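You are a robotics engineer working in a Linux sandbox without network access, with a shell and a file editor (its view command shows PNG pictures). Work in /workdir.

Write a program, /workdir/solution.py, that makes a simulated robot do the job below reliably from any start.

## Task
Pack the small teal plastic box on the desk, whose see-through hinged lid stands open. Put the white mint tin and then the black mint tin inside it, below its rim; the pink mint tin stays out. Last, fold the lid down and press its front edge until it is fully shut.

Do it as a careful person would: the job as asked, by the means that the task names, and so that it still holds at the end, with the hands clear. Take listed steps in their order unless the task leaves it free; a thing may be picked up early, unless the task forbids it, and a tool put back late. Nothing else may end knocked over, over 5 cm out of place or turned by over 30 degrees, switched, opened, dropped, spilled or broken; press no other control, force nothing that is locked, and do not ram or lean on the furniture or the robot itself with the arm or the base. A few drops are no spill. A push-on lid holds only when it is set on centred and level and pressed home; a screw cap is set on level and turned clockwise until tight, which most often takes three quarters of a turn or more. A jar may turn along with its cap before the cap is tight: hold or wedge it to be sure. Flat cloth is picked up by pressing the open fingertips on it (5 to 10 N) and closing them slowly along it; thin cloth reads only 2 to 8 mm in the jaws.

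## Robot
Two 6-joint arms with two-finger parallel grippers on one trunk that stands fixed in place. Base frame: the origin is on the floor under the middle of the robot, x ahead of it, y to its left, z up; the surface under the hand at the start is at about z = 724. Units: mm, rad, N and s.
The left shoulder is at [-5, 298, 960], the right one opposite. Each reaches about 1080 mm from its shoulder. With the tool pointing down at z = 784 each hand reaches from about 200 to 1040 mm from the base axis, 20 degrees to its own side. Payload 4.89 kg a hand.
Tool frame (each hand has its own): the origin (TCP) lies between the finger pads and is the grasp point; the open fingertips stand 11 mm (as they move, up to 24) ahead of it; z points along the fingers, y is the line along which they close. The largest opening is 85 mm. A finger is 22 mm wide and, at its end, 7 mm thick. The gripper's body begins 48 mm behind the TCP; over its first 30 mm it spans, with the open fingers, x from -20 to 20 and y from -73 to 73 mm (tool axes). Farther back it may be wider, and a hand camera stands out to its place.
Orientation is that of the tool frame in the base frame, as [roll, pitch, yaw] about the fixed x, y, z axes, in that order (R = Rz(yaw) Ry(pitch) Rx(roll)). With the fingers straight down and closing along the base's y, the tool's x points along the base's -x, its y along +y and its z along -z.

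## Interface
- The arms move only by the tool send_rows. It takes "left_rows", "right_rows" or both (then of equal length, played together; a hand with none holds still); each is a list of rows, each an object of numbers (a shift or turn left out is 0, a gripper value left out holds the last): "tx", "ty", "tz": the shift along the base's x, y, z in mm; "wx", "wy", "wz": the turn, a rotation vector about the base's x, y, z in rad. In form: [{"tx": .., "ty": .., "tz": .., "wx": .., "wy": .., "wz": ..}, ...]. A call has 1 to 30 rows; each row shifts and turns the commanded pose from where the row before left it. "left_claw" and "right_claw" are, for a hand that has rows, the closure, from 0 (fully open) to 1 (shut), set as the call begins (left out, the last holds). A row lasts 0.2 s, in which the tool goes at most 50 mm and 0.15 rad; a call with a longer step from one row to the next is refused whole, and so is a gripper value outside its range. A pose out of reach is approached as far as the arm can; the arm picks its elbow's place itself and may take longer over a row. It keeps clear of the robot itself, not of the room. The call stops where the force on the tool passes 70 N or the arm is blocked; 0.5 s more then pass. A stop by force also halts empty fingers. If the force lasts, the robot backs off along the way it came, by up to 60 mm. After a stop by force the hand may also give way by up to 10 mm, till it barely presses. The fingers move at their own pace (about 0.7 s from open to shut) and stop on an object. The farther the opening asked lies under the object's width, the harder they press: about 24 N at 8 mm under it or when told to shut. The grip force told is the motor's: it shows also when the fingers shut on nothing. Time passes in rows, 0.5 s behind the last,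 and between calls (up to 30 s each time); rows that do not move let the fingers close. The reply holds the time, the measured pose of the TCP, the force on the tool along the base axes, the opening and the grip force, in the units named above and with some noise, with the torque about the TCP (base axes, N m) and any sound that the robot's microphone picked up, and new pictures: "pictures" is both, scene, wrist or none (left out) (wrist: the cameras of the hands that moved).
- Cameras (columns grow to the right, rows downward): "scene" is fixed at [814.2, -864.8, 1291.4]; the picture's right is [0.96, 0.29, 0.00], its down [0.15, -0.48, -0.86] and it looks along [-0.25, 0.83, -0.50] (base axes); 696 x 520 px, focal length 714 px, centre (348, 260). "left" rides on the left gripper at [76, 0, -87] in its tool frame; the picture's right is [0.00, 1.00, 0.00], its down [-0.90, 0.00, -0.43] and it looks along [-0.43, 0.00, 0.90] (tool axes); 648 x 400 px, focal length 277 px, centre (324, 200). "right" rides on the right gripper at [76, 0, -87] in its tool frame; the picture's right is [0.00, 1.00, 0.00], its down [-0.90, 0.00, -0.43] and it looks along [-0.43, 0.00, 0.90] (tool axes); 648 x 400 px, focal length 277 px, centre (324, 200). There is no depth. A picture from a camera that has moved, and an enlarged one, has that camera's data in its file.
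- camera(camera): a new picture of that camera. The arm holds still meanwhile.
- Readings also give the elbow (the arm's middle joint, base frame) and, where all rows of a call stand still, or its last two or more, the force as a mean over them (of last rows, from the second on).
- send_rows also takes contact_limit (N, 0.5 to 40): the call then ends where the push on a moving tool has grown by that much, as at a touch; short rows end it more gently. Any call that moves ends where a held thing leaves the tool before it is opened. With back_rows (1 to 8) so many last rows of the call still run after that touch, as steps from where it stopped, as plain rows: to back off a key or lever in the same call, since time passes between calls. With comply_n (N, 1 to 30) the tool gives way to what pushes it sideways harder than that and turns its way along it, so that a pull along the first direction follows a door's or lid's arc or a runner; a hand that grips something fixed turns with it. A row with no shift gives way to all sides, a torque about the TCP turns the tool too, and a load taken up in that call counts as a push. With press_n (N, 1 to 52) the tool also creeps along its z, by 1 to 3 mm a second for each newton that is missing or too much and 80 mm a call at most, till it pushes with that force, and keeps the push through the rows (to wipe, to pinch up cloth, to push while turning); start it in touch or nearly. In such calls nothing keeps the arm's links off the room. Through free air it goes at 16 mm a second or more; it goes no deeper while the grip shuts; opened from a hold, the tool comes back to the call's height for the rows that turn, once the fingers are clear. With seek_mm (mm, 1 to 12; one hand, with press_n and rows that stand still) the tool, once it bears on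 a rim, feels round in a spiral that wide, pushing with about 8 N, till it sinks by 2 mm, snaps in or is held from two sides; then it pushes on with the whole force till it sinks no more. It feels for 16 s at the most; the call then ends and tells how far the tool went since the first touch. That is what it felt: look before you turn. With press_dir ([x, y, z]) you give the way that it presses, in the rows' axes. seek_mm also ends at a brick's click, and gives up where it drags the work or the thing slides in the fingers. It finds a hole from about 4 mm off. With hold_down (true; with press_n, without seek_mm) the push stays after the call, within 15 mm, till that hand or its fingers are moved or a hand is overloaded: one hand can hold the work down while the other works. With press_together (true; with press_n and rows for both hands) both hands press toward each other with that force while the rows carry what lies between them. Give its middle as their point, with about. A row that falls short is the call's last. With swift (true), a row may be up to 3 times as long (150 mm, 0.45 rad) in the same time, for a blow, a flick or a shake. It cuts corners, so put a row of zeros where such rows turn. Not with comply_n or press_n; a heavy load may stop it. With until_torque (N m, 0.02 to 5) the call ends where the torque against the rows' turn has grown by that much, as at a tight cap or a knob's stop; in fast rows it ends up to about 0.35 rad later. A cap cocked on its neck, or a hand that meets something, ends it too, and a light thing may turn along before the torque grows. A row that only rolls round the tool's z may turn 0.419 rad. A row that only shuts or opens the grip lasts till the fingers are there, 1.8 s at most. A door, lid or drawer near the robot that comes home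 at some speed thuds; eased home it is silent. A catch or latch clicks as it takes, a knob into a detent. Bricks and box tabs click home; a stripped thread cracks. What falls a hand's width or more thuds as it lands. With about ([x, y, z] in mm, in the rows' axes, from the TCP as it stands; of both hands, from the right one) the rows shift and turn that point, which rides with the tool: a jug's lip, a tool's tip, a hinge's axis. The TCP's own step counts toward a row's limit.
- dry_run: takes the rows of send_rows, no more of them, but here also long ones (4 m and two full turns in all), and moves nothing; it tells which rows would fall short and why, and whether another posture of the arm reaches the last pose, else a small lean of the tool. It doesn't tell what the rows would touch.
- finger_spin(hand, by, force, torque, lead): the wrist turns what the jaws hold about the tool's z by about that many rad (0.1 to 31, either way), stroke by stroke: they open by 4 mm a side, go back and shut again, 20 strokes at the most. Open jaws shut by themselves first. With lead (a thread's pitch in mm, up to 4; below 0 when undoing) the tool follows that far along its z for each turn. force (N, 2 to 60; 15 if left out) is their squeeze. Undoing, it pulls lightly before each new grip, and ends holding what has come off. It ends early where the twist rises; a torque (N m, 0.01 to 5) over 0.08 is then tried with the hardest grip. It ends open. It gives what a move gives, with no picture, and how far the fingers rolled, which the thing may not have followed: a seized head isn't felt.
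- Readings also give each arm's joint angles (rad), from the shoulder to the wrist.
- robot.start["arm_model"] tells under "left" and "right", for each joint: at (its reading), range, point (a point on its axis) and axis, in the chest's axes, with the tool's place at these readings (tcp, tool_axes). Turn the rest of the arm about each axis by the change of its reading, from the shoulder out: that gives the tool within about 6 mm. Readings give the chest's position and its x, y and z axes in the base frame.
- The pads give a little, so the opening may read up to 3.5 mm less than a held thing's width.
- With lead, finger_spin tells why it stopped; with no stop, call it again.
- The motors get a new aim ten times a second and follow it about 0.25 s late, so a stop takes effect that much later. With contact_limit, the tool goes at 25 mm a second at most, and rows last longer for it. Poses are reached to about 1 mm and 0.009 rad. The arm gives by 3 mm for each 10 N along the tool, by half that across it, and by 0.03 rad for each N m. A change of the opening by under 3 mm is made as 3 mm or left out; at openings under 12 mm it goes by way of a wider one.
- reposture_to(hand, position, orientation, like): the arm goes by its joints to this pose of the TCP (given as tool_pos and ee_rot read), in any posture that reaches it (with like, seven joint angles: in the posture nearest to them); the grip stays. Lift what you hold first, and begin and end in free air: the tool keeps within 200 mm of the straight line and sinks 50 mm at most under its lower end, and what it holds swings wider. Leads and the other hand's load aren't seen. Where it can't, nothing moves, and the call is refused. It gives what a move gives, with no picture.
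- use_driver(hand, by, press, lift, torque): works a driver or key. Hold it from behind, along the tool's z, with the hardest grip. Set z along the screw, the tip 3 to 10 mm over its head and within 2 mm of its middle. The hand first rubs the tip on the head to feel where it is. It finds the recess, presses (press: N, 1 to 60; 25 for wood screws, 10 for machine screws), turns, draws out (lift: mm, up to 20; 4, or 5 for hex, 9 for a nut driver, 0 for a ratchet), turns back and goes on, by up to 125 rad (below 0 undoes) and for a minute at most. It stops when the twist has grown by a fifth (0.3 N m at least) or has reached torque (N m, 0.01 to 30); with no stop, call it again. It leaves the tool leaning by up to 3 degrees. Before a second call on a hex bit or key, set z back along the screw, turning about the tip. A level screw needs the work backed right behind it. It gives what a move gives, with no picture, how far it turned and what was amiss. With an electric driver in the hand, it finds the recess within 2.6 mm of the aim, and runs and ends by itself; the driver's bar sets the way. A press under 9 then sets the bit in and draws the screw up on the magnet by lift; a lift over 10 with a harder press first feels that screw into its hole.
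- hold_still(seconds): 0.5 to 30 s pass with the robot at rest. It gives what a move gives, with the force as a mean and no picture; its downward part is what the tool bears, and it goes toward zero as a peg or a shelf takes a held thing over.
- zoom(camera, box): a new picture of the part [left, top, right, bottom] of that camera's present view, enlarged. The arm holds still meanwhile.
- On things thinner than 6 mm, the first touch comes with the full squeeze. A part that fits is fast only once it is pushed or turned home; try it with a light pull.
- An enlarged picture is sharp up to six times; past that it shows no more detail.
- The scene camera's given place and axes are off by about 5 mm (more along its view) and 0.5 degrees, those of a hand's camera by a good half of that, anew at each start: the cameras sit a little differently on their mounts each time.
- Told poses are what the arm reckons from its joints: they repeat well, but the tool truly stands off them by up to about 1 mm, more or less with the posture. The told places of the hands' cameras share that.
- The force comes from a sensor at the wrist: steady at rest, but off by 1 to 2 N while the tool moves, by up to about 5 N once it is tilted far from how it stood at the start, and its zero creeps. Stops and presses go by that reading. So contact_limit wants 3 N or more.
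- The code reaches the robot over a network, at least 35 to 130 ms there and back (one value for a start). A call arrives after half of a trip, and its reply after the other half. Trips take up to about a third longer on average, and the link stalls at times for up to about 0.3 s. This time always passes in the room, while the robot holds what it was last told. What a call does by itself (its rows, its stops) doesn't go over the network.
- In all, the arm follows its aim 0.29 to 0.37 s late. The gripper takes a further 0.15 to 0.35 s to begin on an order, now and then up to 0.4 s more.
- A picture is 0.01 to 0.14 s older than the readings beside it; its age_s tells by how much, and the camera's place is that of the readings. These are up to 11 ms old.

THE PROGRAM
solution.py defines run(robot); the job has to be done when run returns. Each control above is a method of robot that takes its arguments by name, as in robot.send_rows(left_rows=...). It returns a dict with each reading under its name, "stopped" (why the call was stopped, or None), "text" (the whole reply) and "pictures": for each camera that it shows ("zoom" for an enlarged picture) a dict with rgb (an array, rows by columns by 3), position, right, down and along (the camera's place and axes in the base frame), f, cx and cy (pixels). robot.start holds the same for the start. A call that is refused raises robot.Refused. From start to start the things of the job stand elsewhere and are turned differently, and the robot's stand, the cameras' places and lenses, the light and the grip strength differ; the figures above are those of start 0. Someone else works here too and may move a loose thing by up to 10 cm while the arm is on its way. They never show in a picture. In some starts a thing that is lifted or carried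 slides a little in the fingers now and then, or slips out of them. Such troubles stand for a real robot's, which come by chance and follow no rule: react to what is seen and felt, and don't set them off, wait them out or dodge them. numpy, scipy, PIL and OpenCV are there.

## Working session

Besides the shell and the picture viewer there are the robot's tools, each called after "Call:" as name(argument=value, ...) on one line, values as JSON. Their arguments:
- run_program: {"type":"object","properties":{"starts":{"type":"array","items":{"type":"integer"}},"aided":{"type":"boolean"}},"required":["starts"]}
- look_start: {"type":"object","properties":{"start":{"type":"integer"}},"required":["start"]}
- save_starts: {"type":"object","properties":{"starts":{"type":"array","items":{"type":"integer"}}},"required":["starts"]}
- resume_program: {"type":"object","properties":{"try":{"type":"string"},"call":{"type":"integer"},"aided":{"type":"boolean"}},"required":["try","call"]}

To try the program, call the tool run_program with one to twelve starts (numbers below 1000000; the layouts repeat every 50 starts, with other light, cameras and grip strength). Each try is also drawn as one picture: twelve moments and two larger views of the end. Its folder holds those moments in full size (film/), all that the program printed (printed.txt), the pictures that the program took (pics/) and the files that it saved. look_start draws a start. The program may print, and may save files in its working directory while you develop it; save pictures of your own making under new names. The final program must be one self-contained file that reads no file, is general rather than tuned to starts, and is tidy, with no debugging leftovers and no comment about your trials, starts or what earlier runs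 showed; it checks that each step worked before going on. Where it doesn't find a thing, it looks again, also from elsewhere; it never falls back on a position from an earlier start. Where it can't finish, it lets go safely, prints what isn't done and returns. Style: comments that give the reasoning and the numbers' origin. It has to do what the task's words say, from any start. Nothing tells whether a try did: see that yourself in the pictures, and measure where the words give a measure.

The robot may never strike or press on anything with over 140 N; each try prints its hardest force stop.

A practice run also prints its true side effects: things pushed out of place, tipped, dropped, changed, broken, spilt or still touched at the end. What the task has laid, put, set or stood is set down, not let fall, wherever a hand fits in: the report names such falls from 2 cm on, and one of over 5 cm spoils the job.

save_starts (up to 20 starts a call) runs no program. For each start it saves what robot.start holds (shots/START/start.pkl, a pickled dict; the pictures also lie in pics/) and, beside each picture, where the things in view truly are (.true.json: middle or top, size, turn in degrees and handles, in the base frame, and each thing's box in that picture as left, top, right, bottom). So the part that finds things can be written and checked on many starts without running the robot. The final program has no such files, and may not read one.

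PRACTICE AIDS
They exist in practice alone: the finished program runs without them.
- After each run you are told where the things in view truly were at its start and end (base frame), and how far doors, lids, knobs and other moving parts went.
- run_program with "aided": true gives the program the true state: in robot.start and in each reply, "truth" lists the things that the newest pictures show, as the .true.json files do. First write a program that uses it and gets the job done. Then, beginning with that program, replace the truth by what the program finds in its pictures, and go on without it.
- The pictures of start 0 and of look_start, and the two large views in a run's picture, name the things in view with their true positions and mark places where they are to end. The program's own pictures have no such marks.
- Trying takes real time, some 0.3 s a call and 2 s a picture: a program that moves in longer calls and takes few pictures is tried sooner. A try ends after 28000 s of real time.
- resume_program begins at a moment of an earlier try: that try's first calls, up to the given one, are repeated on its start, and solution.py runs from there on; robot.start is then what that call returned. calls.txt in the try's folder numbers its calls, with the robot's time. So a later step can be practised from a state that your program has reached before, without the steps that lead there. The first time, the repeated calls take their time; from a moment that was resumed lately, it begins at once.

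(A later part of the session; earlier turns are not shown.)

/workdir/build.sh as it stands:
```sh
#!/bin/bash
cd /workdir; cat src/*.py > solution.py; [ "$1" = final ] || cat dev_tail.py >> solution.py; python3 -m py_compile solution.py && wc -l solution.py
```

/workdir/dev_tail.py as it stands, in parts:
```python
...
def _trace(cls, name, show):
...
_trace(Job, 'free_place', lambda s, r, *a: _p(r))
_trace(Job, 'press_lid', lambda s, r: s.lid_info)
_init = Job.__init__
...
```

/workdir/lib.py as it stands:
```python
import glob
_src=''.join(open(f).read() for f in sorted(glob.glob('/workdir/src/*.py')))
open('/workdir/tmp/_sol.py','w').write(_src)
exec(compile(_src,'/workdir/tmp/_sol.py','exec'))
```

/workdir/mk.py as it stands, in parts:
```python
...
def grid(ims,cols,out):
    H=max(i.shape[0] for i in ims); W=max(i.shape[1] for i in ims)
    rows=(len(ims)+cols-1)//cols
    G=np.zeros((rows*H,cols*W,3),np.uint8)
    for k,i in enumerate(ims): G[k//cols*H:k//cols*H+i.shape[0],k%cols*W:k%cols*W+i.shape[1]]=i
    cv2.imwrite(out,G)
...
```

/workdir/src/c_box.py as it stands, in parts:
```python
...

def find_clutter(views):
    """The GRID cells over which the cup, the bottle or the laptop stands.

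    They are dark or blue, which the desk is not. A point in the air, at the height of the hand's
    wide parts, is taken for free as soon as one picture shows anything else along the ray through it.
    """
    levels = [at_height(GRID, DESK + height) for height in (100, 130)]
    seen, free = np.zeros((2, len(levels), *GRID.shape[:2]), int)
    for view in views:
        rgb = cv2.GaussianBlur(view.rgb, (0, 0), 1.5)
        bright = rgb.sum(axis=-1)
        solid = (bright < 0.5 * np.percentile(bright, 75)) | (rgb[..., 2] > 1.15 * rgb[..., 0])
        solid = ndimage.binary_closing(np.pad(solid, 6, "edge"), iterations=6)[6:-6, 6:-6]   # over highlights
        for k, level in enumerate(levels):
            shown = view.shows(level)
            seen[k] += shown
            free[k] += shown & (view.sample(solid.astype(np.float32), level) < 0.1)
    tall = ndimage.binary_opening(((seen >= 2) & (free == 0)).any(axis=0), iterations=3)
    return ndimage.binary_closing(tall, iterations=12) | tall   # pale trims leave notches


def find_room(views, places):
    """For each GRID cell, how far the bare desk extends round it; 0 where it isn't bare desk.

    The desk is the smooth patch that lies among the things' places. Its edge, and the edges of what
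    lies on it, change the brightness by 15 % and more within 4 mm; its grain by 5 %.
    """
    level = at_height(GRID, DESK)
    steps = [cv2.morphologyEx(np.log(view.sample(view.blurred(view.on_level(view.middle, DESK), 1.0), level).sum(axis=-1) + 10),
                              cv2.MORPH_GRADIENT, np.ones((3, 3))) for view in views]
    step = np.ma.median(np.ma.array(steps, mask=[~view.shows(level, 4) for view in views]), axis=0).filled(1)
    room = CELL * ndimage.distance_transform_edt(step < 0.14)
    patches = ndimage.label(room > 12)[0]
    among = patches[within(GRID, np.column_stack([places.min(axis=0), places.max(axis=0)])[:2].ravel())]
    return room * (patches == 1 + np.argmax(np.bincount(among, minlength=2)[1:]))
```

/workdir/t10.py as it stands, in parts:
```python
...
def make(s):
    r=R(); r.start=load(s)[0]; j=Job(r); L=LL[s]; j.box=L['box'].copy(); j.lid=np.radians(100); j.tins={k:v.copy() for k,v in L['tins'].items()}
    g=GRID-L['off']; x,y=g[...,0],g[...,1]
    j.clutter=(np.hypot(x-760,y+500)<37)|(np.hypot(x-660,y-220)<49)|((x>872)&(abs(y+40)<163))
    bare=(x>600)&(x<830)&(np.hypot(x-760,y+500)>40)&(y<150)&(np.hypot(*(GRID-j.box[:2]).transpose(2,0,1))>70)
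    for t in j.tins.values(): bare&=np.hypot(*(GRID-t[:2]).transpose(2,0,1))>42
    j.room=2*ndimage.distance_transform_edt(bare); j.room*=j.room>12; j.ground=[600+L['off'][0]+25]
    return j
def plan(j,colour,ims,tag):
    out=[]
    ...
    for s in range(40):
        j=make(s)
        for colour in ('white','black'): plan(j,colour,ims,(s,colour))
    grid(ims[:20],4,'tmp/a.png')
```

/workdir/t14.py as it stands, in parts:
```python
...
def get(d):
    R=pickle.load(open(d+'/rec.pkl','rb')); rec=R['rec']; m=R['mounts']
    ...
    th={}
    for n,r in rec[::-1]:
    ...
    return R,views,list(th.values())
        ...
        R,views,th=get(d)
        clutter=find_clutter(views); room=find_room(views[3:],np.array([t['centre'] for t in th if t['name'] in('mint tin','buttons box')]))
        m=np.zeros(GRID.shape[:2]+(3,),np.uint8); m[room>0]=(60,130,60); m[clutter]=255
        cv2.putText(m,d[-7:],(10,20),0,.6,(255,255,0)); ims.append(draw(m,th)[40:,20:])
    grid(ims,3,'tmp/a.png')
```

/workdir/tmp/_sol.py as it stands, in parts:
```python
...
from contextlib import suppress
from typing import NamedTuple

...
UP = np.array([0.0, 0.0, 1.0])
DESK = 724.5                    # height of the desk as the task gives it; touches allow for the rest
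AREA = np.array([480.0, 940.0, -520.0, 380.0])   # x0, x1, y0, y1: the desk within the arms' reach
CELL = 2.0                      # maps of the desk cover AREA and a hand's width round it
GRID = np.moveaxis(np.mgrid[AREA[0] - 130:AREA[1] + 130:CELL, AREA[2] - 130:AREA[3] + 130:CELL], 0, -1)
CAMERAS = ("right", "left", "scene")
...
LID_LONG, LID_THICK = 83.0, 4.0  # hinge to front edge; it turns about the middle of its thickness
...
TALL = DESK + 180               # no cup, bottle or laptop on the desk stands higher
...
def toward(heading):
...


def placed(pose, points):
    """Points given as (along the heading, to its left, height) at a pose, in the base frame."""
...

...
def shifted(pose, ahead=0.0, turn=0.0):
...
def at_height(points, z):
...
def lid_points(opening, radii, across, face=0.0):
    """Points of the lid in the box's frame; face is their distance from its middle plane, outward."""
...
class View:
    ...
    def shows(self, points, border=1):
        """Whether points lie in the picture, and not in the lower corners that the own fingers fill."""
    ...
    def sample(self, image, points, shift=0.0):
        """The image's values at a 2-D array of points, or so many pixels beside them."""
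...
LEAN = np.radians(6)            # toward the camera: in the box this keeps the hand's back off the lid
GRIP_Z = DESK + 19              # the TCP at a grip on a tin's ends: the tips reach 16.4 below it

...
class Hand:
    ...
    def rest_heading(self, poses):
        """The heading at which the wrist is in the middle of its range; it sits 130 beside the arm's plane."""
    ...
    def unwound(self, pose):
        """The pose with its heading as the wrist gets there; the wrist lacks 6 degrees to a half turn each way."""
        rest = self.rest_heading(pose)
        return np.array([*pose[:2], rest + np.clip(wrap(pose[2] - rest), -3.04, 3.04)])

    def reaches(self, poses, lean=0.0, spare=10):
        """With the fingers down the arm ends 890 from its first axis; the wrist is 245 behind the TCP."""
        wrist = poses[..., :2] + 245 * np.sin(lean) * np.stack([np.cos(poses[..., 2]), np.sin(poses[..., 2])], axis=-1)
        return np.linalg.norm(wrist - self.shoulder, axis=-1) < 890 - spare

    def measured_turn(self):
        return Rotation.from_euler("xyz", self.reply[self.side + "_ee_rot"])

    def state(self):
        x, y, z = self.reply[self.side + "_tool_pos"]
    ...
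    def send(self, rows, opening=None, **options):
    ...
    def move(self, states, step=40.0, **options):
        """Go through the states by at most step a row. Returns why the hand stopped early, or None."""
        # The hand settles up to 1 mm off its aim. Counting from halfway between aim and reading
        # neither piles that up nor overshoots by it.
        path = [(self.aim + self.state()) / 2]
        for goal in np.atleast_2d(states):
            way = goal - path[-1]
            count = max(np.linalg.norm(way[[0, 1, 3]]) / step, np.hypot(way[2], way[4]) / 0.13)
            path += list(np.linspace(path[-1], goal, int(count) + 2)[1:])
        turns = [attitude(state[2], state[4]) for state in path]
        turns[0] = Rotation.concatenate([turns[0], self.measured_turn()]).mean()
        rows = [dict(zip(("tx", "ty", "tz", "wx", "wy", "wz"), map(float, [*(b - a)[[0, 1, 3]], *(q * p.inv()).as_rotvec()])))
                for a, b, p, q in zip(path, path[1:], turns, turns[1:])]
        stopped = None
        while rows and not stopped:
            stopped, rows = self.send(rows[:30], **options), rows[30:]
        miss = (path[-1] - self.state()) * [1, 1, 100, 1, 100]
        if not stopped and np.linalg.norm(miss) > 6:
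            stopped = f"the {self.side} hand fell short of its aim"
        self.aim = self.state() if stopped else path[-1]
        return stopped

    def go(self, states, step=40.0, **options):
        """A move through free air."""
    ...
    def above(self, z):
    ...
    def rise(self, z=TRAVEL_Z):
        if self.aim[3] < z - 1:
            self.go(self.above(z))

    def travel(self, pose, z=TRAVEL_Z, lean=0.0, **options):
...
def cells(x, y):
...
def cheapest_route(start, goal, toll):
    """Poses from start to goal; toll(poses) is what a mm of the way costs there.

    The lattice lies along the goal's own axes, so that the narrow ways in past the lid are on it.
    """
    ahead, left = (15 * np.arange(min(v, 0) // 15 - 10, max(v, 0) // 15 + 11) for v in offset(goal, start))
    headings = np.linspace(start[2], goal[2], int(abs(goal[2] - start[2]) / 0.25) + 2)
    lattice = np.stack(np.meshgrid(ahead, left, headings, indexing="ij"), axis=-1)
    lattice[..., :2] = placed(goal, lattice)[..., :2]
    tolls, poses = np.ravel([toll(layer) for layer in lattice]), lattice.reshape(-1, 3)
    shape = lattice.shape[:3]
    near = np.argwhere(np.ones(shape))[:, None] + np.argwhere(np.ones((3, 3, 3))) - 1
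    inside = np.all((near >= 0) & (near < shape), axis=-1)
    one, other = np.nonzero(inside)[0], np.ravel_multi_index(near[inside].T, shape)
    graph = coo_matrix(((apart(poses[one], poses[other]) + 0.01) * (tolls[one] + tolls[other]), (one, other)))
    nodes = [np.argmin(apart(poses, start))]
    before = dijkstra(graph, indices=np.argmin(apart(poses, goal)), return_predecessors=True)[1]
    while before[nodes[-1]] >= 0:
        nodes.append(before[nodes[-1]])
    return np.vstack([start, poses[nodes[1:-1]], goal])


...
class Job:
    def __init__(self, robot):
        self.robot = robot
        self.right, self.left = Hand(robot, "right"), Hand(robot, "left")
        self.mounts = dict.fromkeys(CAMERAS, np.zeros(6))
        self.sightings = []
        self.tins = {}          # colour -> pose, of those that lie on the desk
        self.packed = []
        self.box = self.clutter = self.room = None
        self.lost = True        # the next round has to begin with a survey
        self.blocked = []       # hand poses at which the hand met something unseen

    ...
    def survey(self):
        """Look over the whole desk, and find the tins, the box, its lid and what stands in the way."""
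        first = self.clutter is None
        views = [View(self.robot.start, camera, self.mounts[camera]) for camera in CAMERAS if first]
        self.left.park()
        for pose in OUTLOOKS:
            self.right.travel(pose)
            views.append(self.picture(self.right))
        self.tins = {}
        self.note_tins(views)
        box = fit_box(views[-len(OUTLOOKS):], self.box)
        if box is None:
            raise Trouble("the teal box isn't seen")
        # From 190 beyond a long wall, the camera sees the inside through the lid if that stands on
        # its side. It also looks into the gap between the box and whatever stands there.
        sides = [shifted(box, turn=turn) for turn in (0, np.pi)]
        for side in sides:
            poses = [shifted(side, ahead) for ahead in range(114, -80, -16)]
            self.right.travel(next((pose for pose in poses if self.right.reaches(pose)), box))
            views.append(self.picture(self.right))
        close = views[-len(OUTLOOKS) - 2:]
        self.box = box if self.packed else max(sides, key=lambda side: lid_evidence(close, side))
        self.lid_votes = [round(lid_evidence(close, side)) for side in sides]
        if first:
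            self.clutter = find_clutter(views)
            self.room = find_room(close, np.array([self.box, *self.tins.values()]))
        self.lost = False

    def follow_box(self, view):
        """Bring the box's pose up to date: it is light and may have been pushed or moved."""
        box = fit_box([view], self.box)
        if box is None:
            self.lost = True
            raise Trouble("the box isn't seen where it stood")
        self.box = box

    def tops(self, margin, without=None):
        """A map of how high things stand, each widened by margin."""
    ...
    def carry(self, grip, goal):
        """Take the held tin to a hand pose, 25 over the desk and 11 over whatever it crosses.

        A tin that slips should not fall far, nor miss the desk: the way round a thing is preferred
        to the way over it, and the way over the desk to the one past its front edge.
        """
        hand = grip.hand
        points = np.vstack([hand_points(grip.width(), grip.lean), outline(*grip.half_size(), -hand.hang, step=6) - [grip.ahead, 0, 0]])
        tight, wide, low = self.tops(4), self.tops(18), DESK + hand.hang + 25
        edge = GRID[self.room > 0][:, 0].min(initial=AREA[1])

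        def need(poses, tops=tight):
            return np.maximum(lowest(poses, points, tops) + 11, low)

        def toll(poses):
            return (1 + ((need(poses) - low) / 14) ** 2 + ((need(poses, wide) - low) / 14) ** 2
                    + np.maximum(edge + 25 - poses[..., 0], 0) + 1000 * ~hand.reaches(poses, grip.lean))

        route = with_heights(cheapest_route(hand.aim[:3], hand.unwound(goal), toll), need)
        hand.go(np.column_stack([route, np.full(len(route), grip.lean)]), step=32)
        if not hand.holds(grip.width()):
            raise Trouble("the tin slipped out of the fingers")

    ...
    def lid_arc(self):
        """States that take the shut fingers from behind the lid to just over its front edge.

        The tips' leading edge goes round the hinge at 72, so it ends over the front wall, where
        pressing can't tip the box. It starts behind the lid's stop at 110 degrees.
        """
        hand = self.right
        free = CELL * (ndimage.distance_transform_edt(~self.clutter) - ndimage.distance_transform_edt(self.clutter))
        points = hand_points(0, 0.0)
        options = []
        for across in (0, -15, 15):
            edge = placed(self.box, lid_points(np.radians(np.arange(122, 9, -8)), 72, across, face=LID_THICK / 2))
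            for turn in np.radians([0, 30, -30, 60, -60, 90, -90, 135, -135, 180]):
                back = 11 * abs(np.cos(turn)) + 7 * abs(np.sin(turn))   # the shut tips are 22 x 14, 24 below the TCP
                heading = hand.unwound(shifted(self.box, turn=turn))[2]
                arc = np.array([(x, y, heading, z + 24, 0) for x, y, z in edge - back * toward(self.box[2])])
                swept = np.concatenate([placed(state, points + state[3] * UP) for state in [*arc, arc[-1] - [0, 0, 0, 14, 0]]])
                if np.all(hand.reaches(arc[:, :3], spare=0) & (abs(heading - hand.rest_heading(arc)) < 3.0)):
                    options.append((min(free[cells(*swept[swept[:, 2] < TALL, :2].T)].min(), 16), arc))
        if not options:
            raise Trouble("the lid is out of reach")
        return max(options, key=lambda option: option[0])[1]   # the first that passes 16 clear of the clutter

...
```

View /workdir/tmp/a.png

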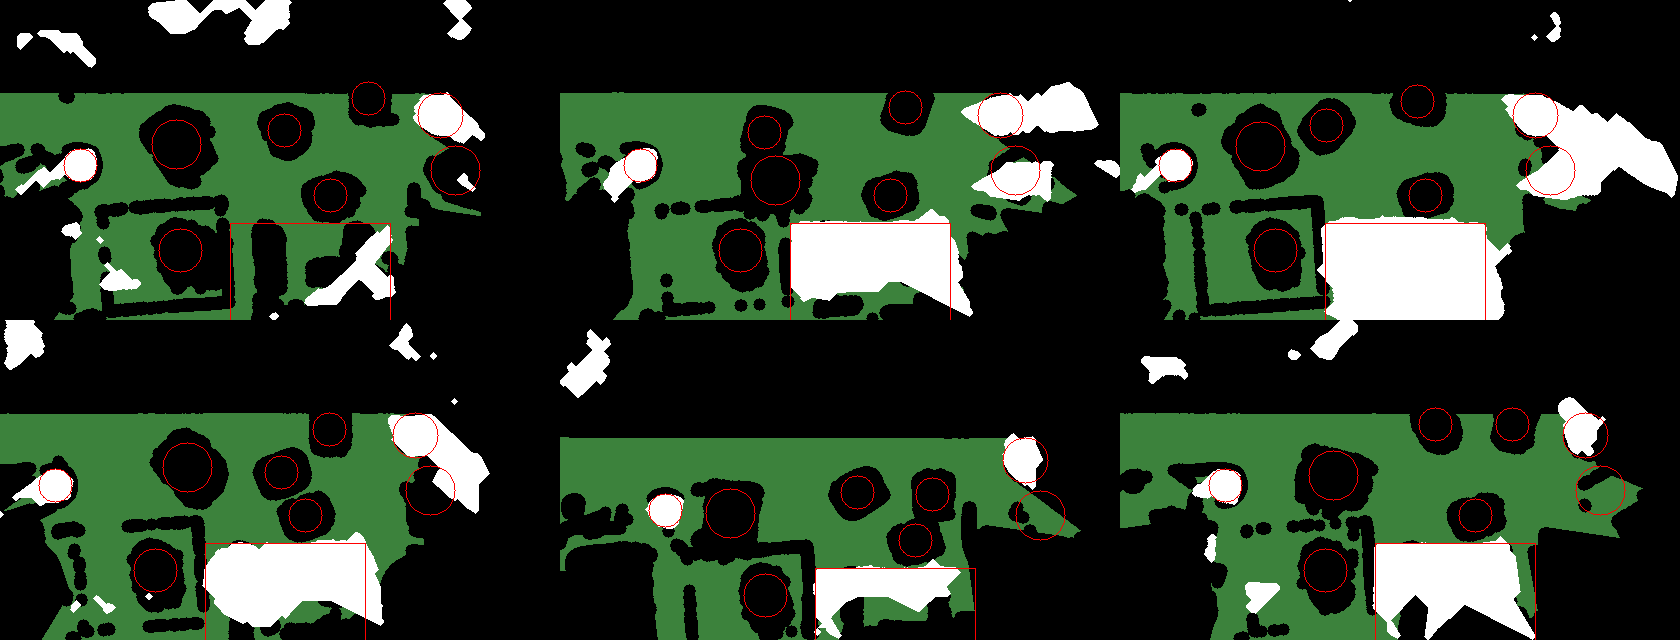

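```bash
cd /workdir && cat > t15.py <<'E'
from t14 import *
ims=[]
for d in sys.argv[1:]:
    R,views,th=get(d)
    ims+=[cv2.resize(v.rgb[:,:,::-1].astype(np.uint8),(405,250),interpolation=cv2.INTER_AREA) for v in views[2:]]
grid(ims,5,'tmp/a.png')
E
python3 t15.py runs/010_start33
```

```text
(no output)
```

View /workdir/tmp/a.png

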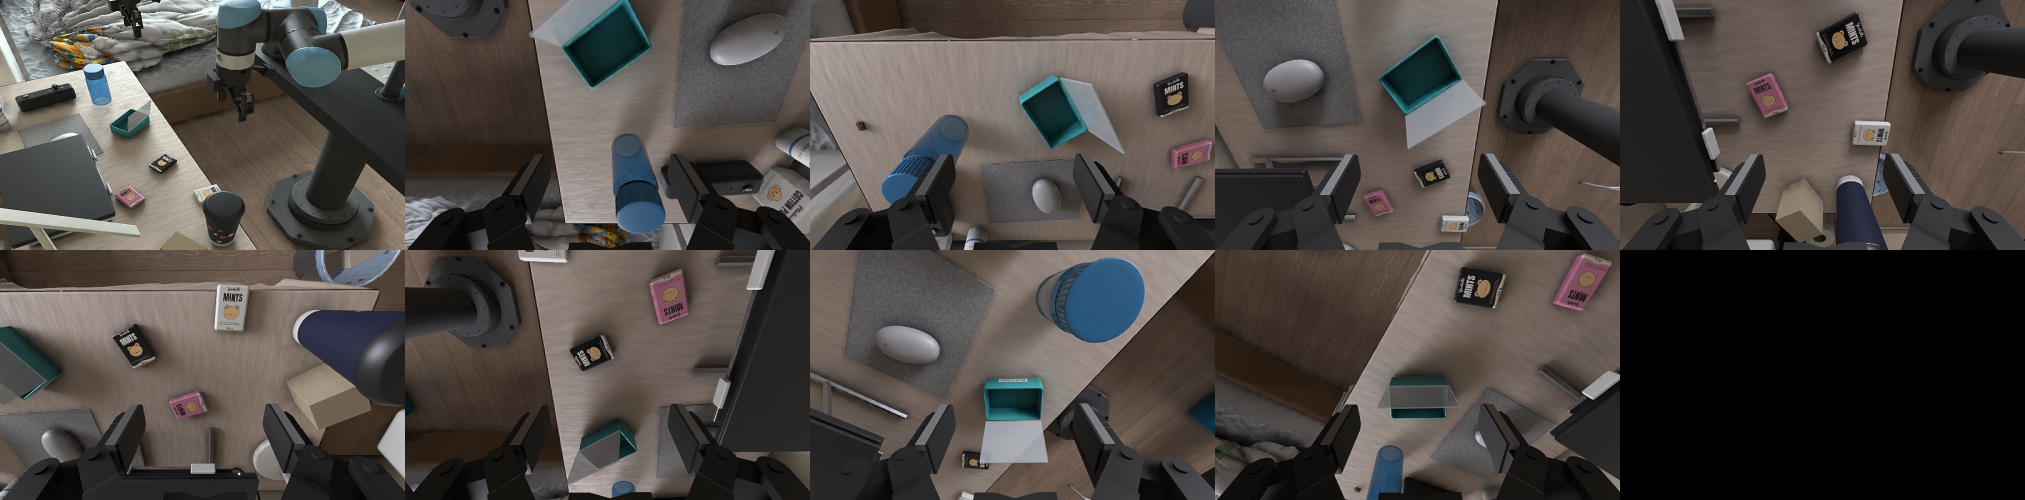

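```bash
cd /workdir && python3 - <<'E'
def between(f,a,b,new):
    s=open(f).read(); i=s.index(a); j=s.index(b,i) if b else len(s); open(f,'w').write(s[:i]+new+s[j:])
between('src/c_box.py','def find_clutter','def find_room','''def find_clutter(views, room):
    """The GRID cells over which the cup, the bottle or the laptop stands.

    A point in the air, at the height of the hand's wide parts, is free as soon as one picture shows
    the desk's warm colour along the ray through it. Otherwise it is taken if most pictures show
    something dark or blue there; the mouse mat is pale grey.
    """
    levels = [at_height(GRID, DESK + height) for height in (100, 130)]
    bare = at_height(GRID[room > 10][None, ::9], DESK)
    seen, free, solid = np.zeros((3, len(levels), *GRID.shape[:2]), int)
    for view in views:
        if view.shows(bare).sum() < 50:
            continue
        rgb = cv2.GaussianBlur(view.rgb, (0, 0), 1.5) + 1
        rgb /= np.median(view.sample(rgb, bare)[view.shows(bare)], axis=0)   # as a share of the desk's colour
        bright, warm = rgb.mean(axis=-1), rgb[..., 0] / rgb[..., 2]
        desk = ndimage.binary_opening((bright > 0.6) & (warm > 0.93), iterations=2)
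        for k, level in enumerate(levels):
            shown = view.shows(level)
            seen[k] += shown
            free[k] += shown & (view.sample(desk.astype(np.float32), level) > 0.9)
            solid[k] += shown & (view.sample(((bright < 0.6) | (warm < 0.7)).astype(np.float32), level) > 0.1)
    tall = ((seen >= 2) & (free == 0) & (solid > seen / 2)).any(axis=0) & (GRID[..., 0] > front_edge(room))
    tall = ndimage.binary_opening(tall, iterations=3)
    return ndimage.binary_closing(tall, iterations=12) | tall   # pale trims leave notches


def front_edge(room):
    """The x of the desk's front edge; the room ends 14 short of it."""
    return GRID[room > 0][:, 0].min(initial=AREA[1]) - 14


''')
s=open('t14.py').read()
s=s.replace("clutter=find_clutter(views); room=find_room(views[3:],np.array([t['centre'] for t in th if t['name'] in('mint tin','buttons box')]))","room=find_room(views[3:],np.array([t['centre'] for t in th if t['name'] in('mint tin','buttons box')])); clutter=find_clutter(views,room); print(d,front_edge(room))")
s=s.replace("[40:,20:])","[100:,40:])").replace("grid(ims,3,","grid(ims,4,")
open('t14.py','w').write(s)
E
python3 t14.py runs/010_start* 
```

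```text
runs/010_start14 602.0
runs/010_start18 652.0
runs/010_start19 602.0
runs/010_start23 650.0
runs/010_start29 602.0
runs/010_start31 600.0
runs/010_start33 602.0
runs/010_start7 602.0
```

View /workdir/tmp/a.png

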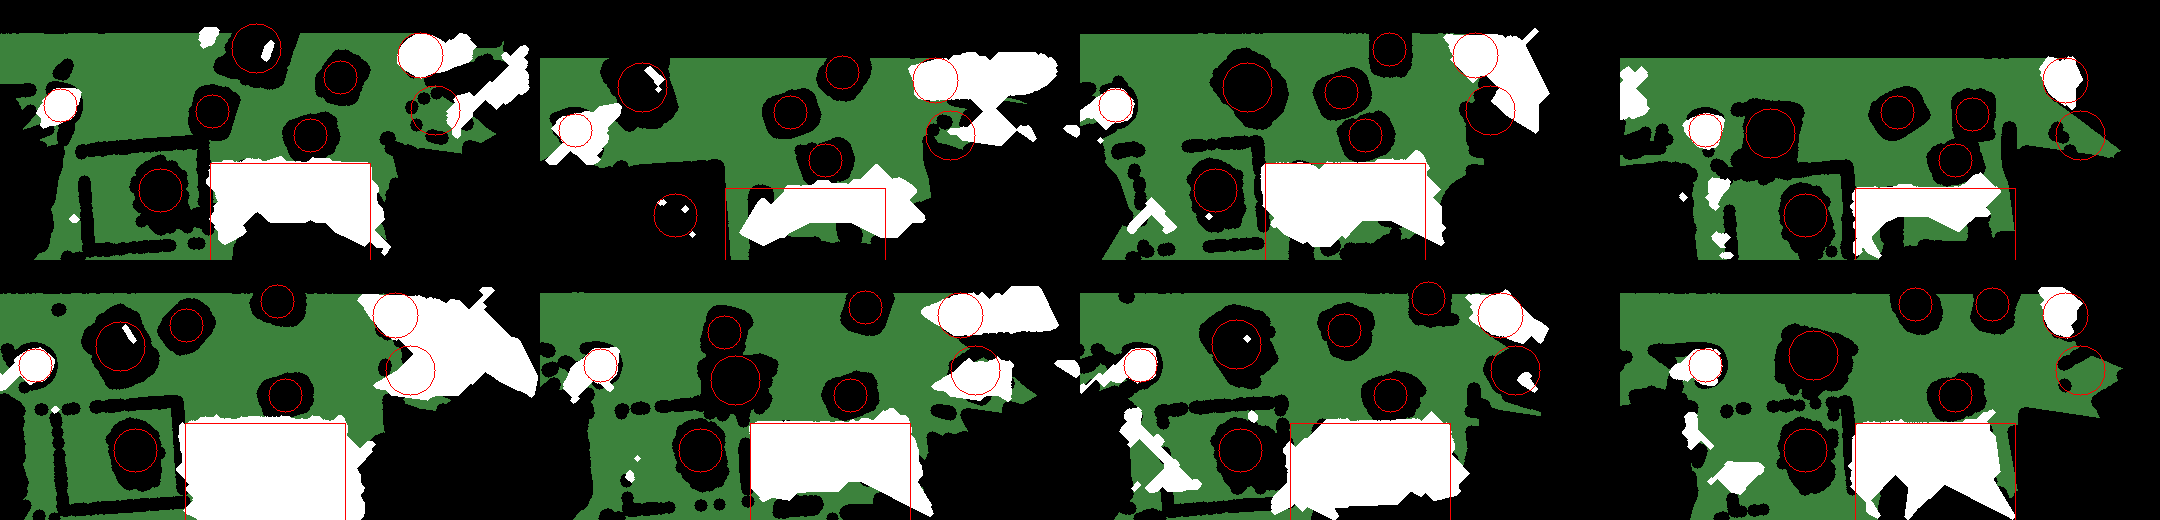

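```bash
cd /workdir && cat > t16.py <<'E'
from t14 import *
for d,pts in (('runs/010_start18',[(940,-180),(940,-150)]),('runs/010_start23',[(940,200),(940,180)]),('runs/010_start7',[(890,200),(660,350),(690,320)])):
  R,views,th=get(d)
  room=find_room(views[3:],np.array([t['centre'] for t in th if t['name'] in('mint tin','buttons box')]))
  bare = at_height(GRID[room > 10][None, ::9], DESK)
  for p in pts:
    o=''
    for k,view in enumerate(views):
        q=np.array([[[*p,DESK+130]]])
        if view.shows(bare).sum()<50 or not view.shows(q).all(): continue
        rgb = cv2.GaussianBlur(view.rgb, (0, 0), 1.5) + 1
        rgb /= np.median(view.sample(rgb, bare)[view.shows(bare)], axis=0)
        v=view.sample(rgb,q)[0,0]; o+=f' {k}:{v.mean():.2f}/{v[0]/v[2]:.2f}'
    print(d[-7:],p,o)
E
python3 t16.py
```

```text
start18 (940, -180)  5:0.33/0.89
start18 (940, -150)  5:0.33/0.90
start23 (940, 200) 
start23 (940, 180) 
_start7 (890, 200)  1:0.30/0.89
_start7 (660, 350) 
_start7 (690, 320) 
```

```bash
cd /workdir && python3 - <<'E'
def sub(f,a,b):
    s=open(f).read(); assert s.count(a)==1,(f,a[:50],s.count(a)); open(f,'w').write(s.replace(a,b))
C='src/c_box.py'
sub(C,'''    tall = ((seen >= 2) & (free == 0) & (solid > seen / 2)).any(axis=0) & (GRID[..., 0] > front_edge(room))
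    tall = ndimage.binary_opening(tall, iterations=3)
    return ndimage.binary_closing(tall, iterations=12) | tall   # pale trims leave notches
''','''    tall = ((free == 0) & (solid >= seen / 2)).any(axis=0) & (GRID[..., 0] > front_edge(room))
    # Patches under 44 across are the box's lid or chance; pale trims leave notches in the true ones.
    tall = ndimage.binary_propagation(CELL * ndimage.distance_transform_edt(tall) > 22,
                                      mask=ndimage.binary_opening(tall, iterations=4))
    return ndimage.binary_closing(tall, iterations=12) | tall
''')
sub(C,"Otherwise it is taken if most pictures show\n    something dark or blue there; the mouse mat is pale grey.","Otherwise it is taken if no picture shows it,\n    or if most show something dark or blue there; the mouse mat is pale grey.")
E
python3 t14.py runs/010_start* >/dev/null
```

```text
(no output)
```

View /workdir/tmp/a.png

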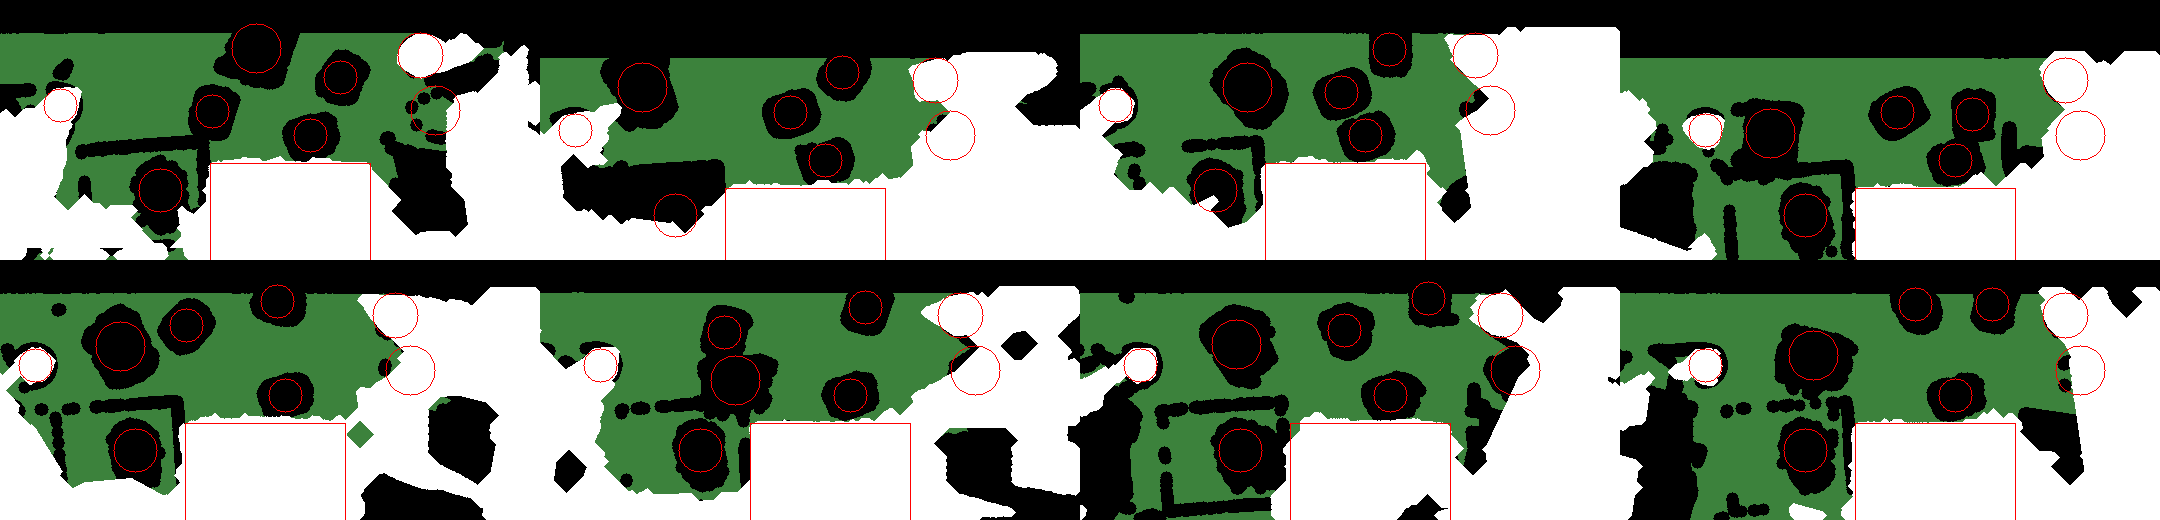

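```bash
cd /workdir && cat > ed.py <<'E'
def sub(f,a,b):
    s=open(f).read(); assert s.count(a)==1,(f,a[:50],s.count(a)); open(f,'w').write(s.replace(a,b))
def between(f,a,b,new):
    s=open(f).read(); i=s.index(a); j=s.index(b,i) if b else len(s); open(f,'w').write(s[:i]+new+s[j:])
A,B,C,D,E=['/workdir/src/'+n+'.py' for n in ('a_head','b_see','c_box','d_hand','e_job')]
E
python3 - <<'EOF'
from ed import *
between(D,"        stopped = None\n        while rows","    def go(",'''        for first in range(0, len(rows), 30):
            stopped = self.send(rows[first:first + 30], **options)
            self.aim = path[min(first + 30, len(rows))]
            if stopped or np.linalg.norm((self.aim - self.state()) * [1, 1, 100, 1, 100]) > 6:
                self.aim = self.state()
                return stopped or f"the {self.side} hand fell short of its aim"
        return None

''')
sub(D,'''        if self.aim[3] < z - 1:
            self.go(self.above(z))
''','''        if self.aim[3] < z - 1 and self.move(self.above(z)):
            self.go(self.above(z) + [*(self.shoulder - self.aim[:2]) / 20, 0, 0, 0])   # stretched out, it has to draw in
''')
sub(D,'''        return np.linalg.norm(wrist - self.shoulder, axis=-1) < 890 - spare
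''','''        return np.linalg.norm(wrist - self.shoulder, axis=-1) < 890 - spare

    def turns_to(self, poses):
        """Whether these unwound headings lie within the wrist's range."""
        return abs(poses[..., 2] - self.rest_heading(poses)) < WRIST_RANGE + 0.005
''')
sub(D,'''"""The pose with its heading as the wrist gets there; the wrist lacks 6 degrees to a half turn each way."""''','''"""The pose with its heading as the wrist gets there, or as near as it gets."""''')
sub(D,"-3.04, 3.04)","-WRIST_RANGE, WRIST_RANGE)")
sub(D,"GRIP_Z =","WRIST_RANGE = 3.04              # each way, 6 degrees short of a half turn\nGRIP_Z =")
sub(E,"self.box = self.clutter = self.room = None","self.box = self.clutter = self.room = self.unknown = None")
sub(E,'''            self.clutter = find_clutter(views)
            self.room = find_room(close, np.array([self.box, *self.tins.values()]))
''','''            self.map_desk(views)
''')
sub(E,'''    def follow_box(''','''    def map_desk(self, views):
        """Map the bare desk, the tall things, and the rest that isn't box or tin, such as the mouse."""
        things = np.array([self.box, *self.tins.values()])
        self.room = find_room(views[len(CAMERAS):], things)
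        self.clutter = find_clutter(views, self.room)
        halo = [105] + [70] * len(self.tins)   # how far round their middles the desk doesn't look bare
        self.unknown = ((self.room == 0) & (GRID[..., 0] > front_edge(self.room) + 25)
                        & np.all(np.linalg.norm(GRID[:, :, None] - things[:, :2], axis=-1) > halo, axis=-1))

    def follow_box(''')
sub(E,'''        tight, wide, low = self.tops(4), self.tops(18), DESK + hand.hang + 25
        edge = GRID[self.room > 0][:, 0].min(initial=AREA[1])
''','''        tight, wide = (np.maximum(self.tops(margin), self.unknown * (DESK + 45)) for margin in (4, 18))   # a mouse is 40 high
        low, edge = DESK + hand.hang + 25, front_edge(self.room)
''')
sub(E,"np.maximum(edge + 25 - poses[..., 0], 0) + 1000 * ~hand.reaches(poses, grip.lean))","np.maximum(edge + 35 - poses[..., 0], 0)\n                    + 1e4 * ~(hand.reaches(poses, grip.lean) & hand.turns_to(poses)))")
between(E,"        for across in (0, -15, 15):","        if not options:",'''        for start, across, turn in product((122, 110), (0, -20, 20), np.radians([0, 30, -30, 60, -60, 90, -90, 135, -135, 180])):
            edge = placed(self.box, lid_points(np.radians(np.linspace(start, 10, 15)), 72, across, face=LID_THICK / 2))
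            back = 11 * abs(np.cos(turn)) + 7 * abs(np.sin(turn))   # the shut tips are 22 x 14, 24 below the TCP
            heading = hand.unwound(shifted(self.box, turn=turn))[2]
            arc = np.array([(x, y, heading, z + 24, 0) for x, y, z in edge - back * toward(self.box[2])])
            swept = np.concatenate([placed(state, points + state[3] * UP) for state in [*arc, arc[-1] - [0, 0, 0, 14, 0]]])
            if np.all(hand.reaches(arc[:, :3], spare=0) & hand.turns_to(arc)):
                options.append((min(free[cells(*swept[swept[:, 2] < TALL, :2].T)].min(), 16), arc))
        self.arc_info = max(o[0] for o in options), max(range(len(options)), key=lambda k: options[k][0])
''')
sub(A,"from typing import","from itertools import product\nfrom typing import")
sub('dev_tail.py',"_trace(Job, 'press_lid',","_trace(Job, 'lid_arc', lambda s, r: s.arc_info)\n_trace(Job, 'press_lid',")
s=open('t10.py').read()
s=s.replace("    return j\n","    j.unknown=(x>825)&(y<-190)|(np.hypot(x-770,y-250)<60)\n    return j\n")
s=s.replace("        j=make(s)\n","        j=make(s); j.lid_arc()\n        if j.arc_info[1]: print(s,'arc',j.arc_info)\n")
open('t10.py','w').write(s)
EOF
python3 t10.py 2>&1 | cut -c1-160
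```

```text
(0, 'white') right [-1.6  0.  11.   0.1] place None from [ 6.9e+02 -3.0e+01  6.0e-01] len 426 rows 23 turn -0.4 maxz 831 minx 50 0.06
(3, 'black') right [ 1.6  8.  11.   0.4] place [ 734.  -106.     4.7] from [ 789.  -202.     4.6] len 120 rows 8 turn 0.1 maxz 835 minx 67 0.03
8 arc (16, 4)
(14, 'white') right [-1.6  0.  11.   0.1] place None from [ 7.05e+02  1.11e+02 -6.00e-01] len 544 rows 29 turn 0.3 maxz 831 minx 12 0.04
(17, 'white') right [ 1.6  0.  11.   0.1] place None from [623.   74.    3.3] len 532 rows 27 turn 0.2 maxz 884 minx -2 0.04
(17, 'black') right [ 1.6  0.  11.   0.1] place None from [706.  -42.    3.3] len 367 rows 20 turn 0.1 maxz 884 minx 81 0.04
18 arc (16, 2)
(19, 'white') right [-1.6  0.  11.   0.1] place None from [648.  49.   0.] len 369 rows 21 turn 0.8 maxz 847 minx 23 0.08
23 arc (np.float64(4.47213595499958), 46)
(23, 'white') left [ 0.  0. 11.  0.] place [702.   86.    3.1] from [779.  135.    3.1] len 96 rows 7 turn 0.0 maxz 770 minx 27 0.03
(29, 'white') right [ 1.6  0.  11.   0.1] place None from [633.  -15.    4.4] len 437 rows 25 turn -0.7 maxz 829 minx 8 0.07
31 arc (np.float64(16.0), 8)
(31, 'black') right [ 0.   8.  11.   0.3] place [ 654.  -282.     2.6] from [ 694.  -201.     2.9] len 95 rows 7 turn -0.3 maxz 770 minx 22 0.04
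(33, 'white') right [ 1.6  0.  11.   0.1] place None from [627.  127.    3.1] len 510 rows 27 turn 0.6 maxz 849 minx 2 0.07
(33, 'black') right [ 1.6  0.  11.   0.1] place None from [691.  -42.    3.6] len 315 rows 17 turn 0.2 maxz 855 minx 66 0.04
37 arc (16, 3)
39 arc (np.float64(7.211102550927978), 49)
```

View /workdir/tmp/a.png

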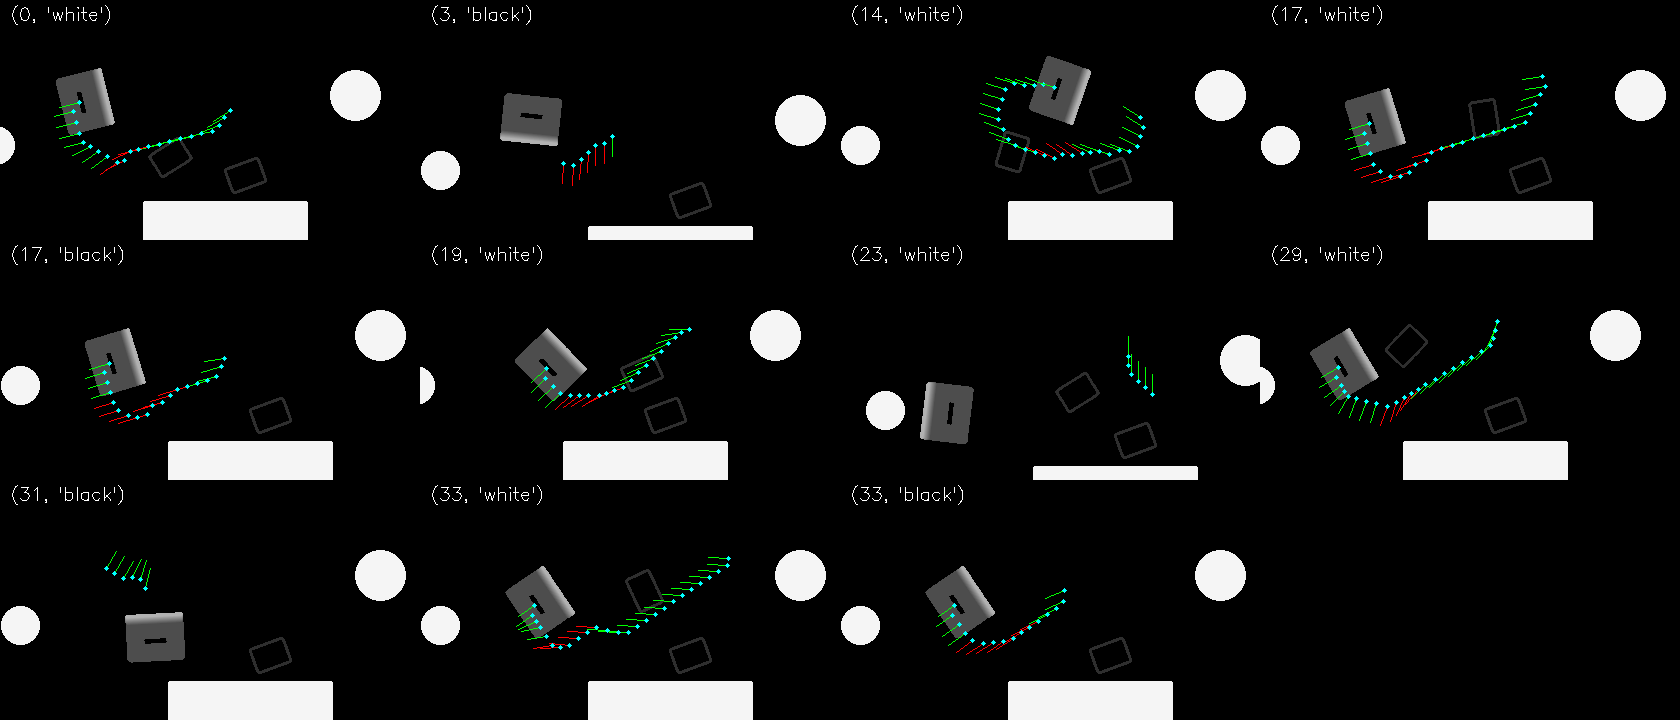

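```bash
cd /workdir && python3 - <<'EOF'
from ed import *
sub(D,"    headings = np.linspace(start[2], goal[2], int(abs(goal[2] - start[2]) / 0.25) + 2)\n","    headings = goal[2] + 0.25 * np.arange(min(start[2] - goal[2], 0) // 0.25 - 6, max(start[2] - goal[2], 0) // 0.25 + 7)\n")
EOF
time python3 t10.py 2>&1 | cut -c1-160
```

```text
(3, 'black') right [ 1.6  8.  11.   0.4] place [ 734.  -106.     4.7] from [ 789.  -202.     4.6] len 154 rows 11 turn 0.1 maxz 770 minx 67 0.12
8 arc (16, 4)
18 arc (16, 2)
23 arc (np.float64(4.47213595499958), 46)
(23, 'white') left [ 0.  0. 11.  0.] place [702.   86.    3.1] from [779.  135.    3.1] len 96 rows 7 turn 0.0 maxz 770 minx 27 0.12
31 arc (np.float64(16.0), 8)
(31, 'black') right [ 0.   8.  11.   0.3] place [ 654.  -282.     2.6] from [ 694.  -201.     2.9] len 95 rows 7 turn -0.3 maxz 770 minx 22 0.11
37 arc (16, 3)
39 arc (np.float64(7.211102550927978), 49)
real	0m22.879s
user	0m22.061s
sys	0m1.005s
```

View /workdir/tmp/a.png

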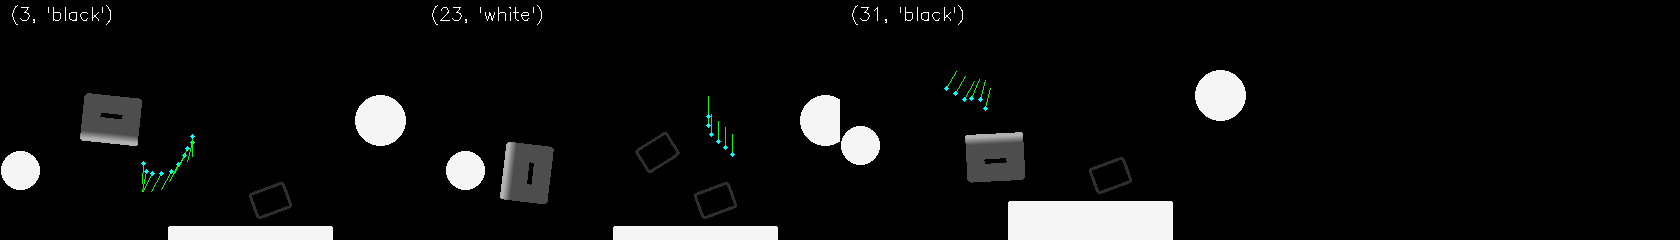

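```bash
cd /workdir && sed -i 's/(0, -20, 20), np.radians/(0, -20, 20, -38, 38), np.radians/' src/e_job.py && python3 t10.py 2>&1 | grep arc; ./build.sh
```

```text
8 arc (16, 4)
18 arc (16, 2)
23 arc (np.float64(14.142135623730951), 88)
31 arc (np.float64(16.0), 8)
37 arc (16, 3)
39 arc (16, 87)
1011 solution.py
```

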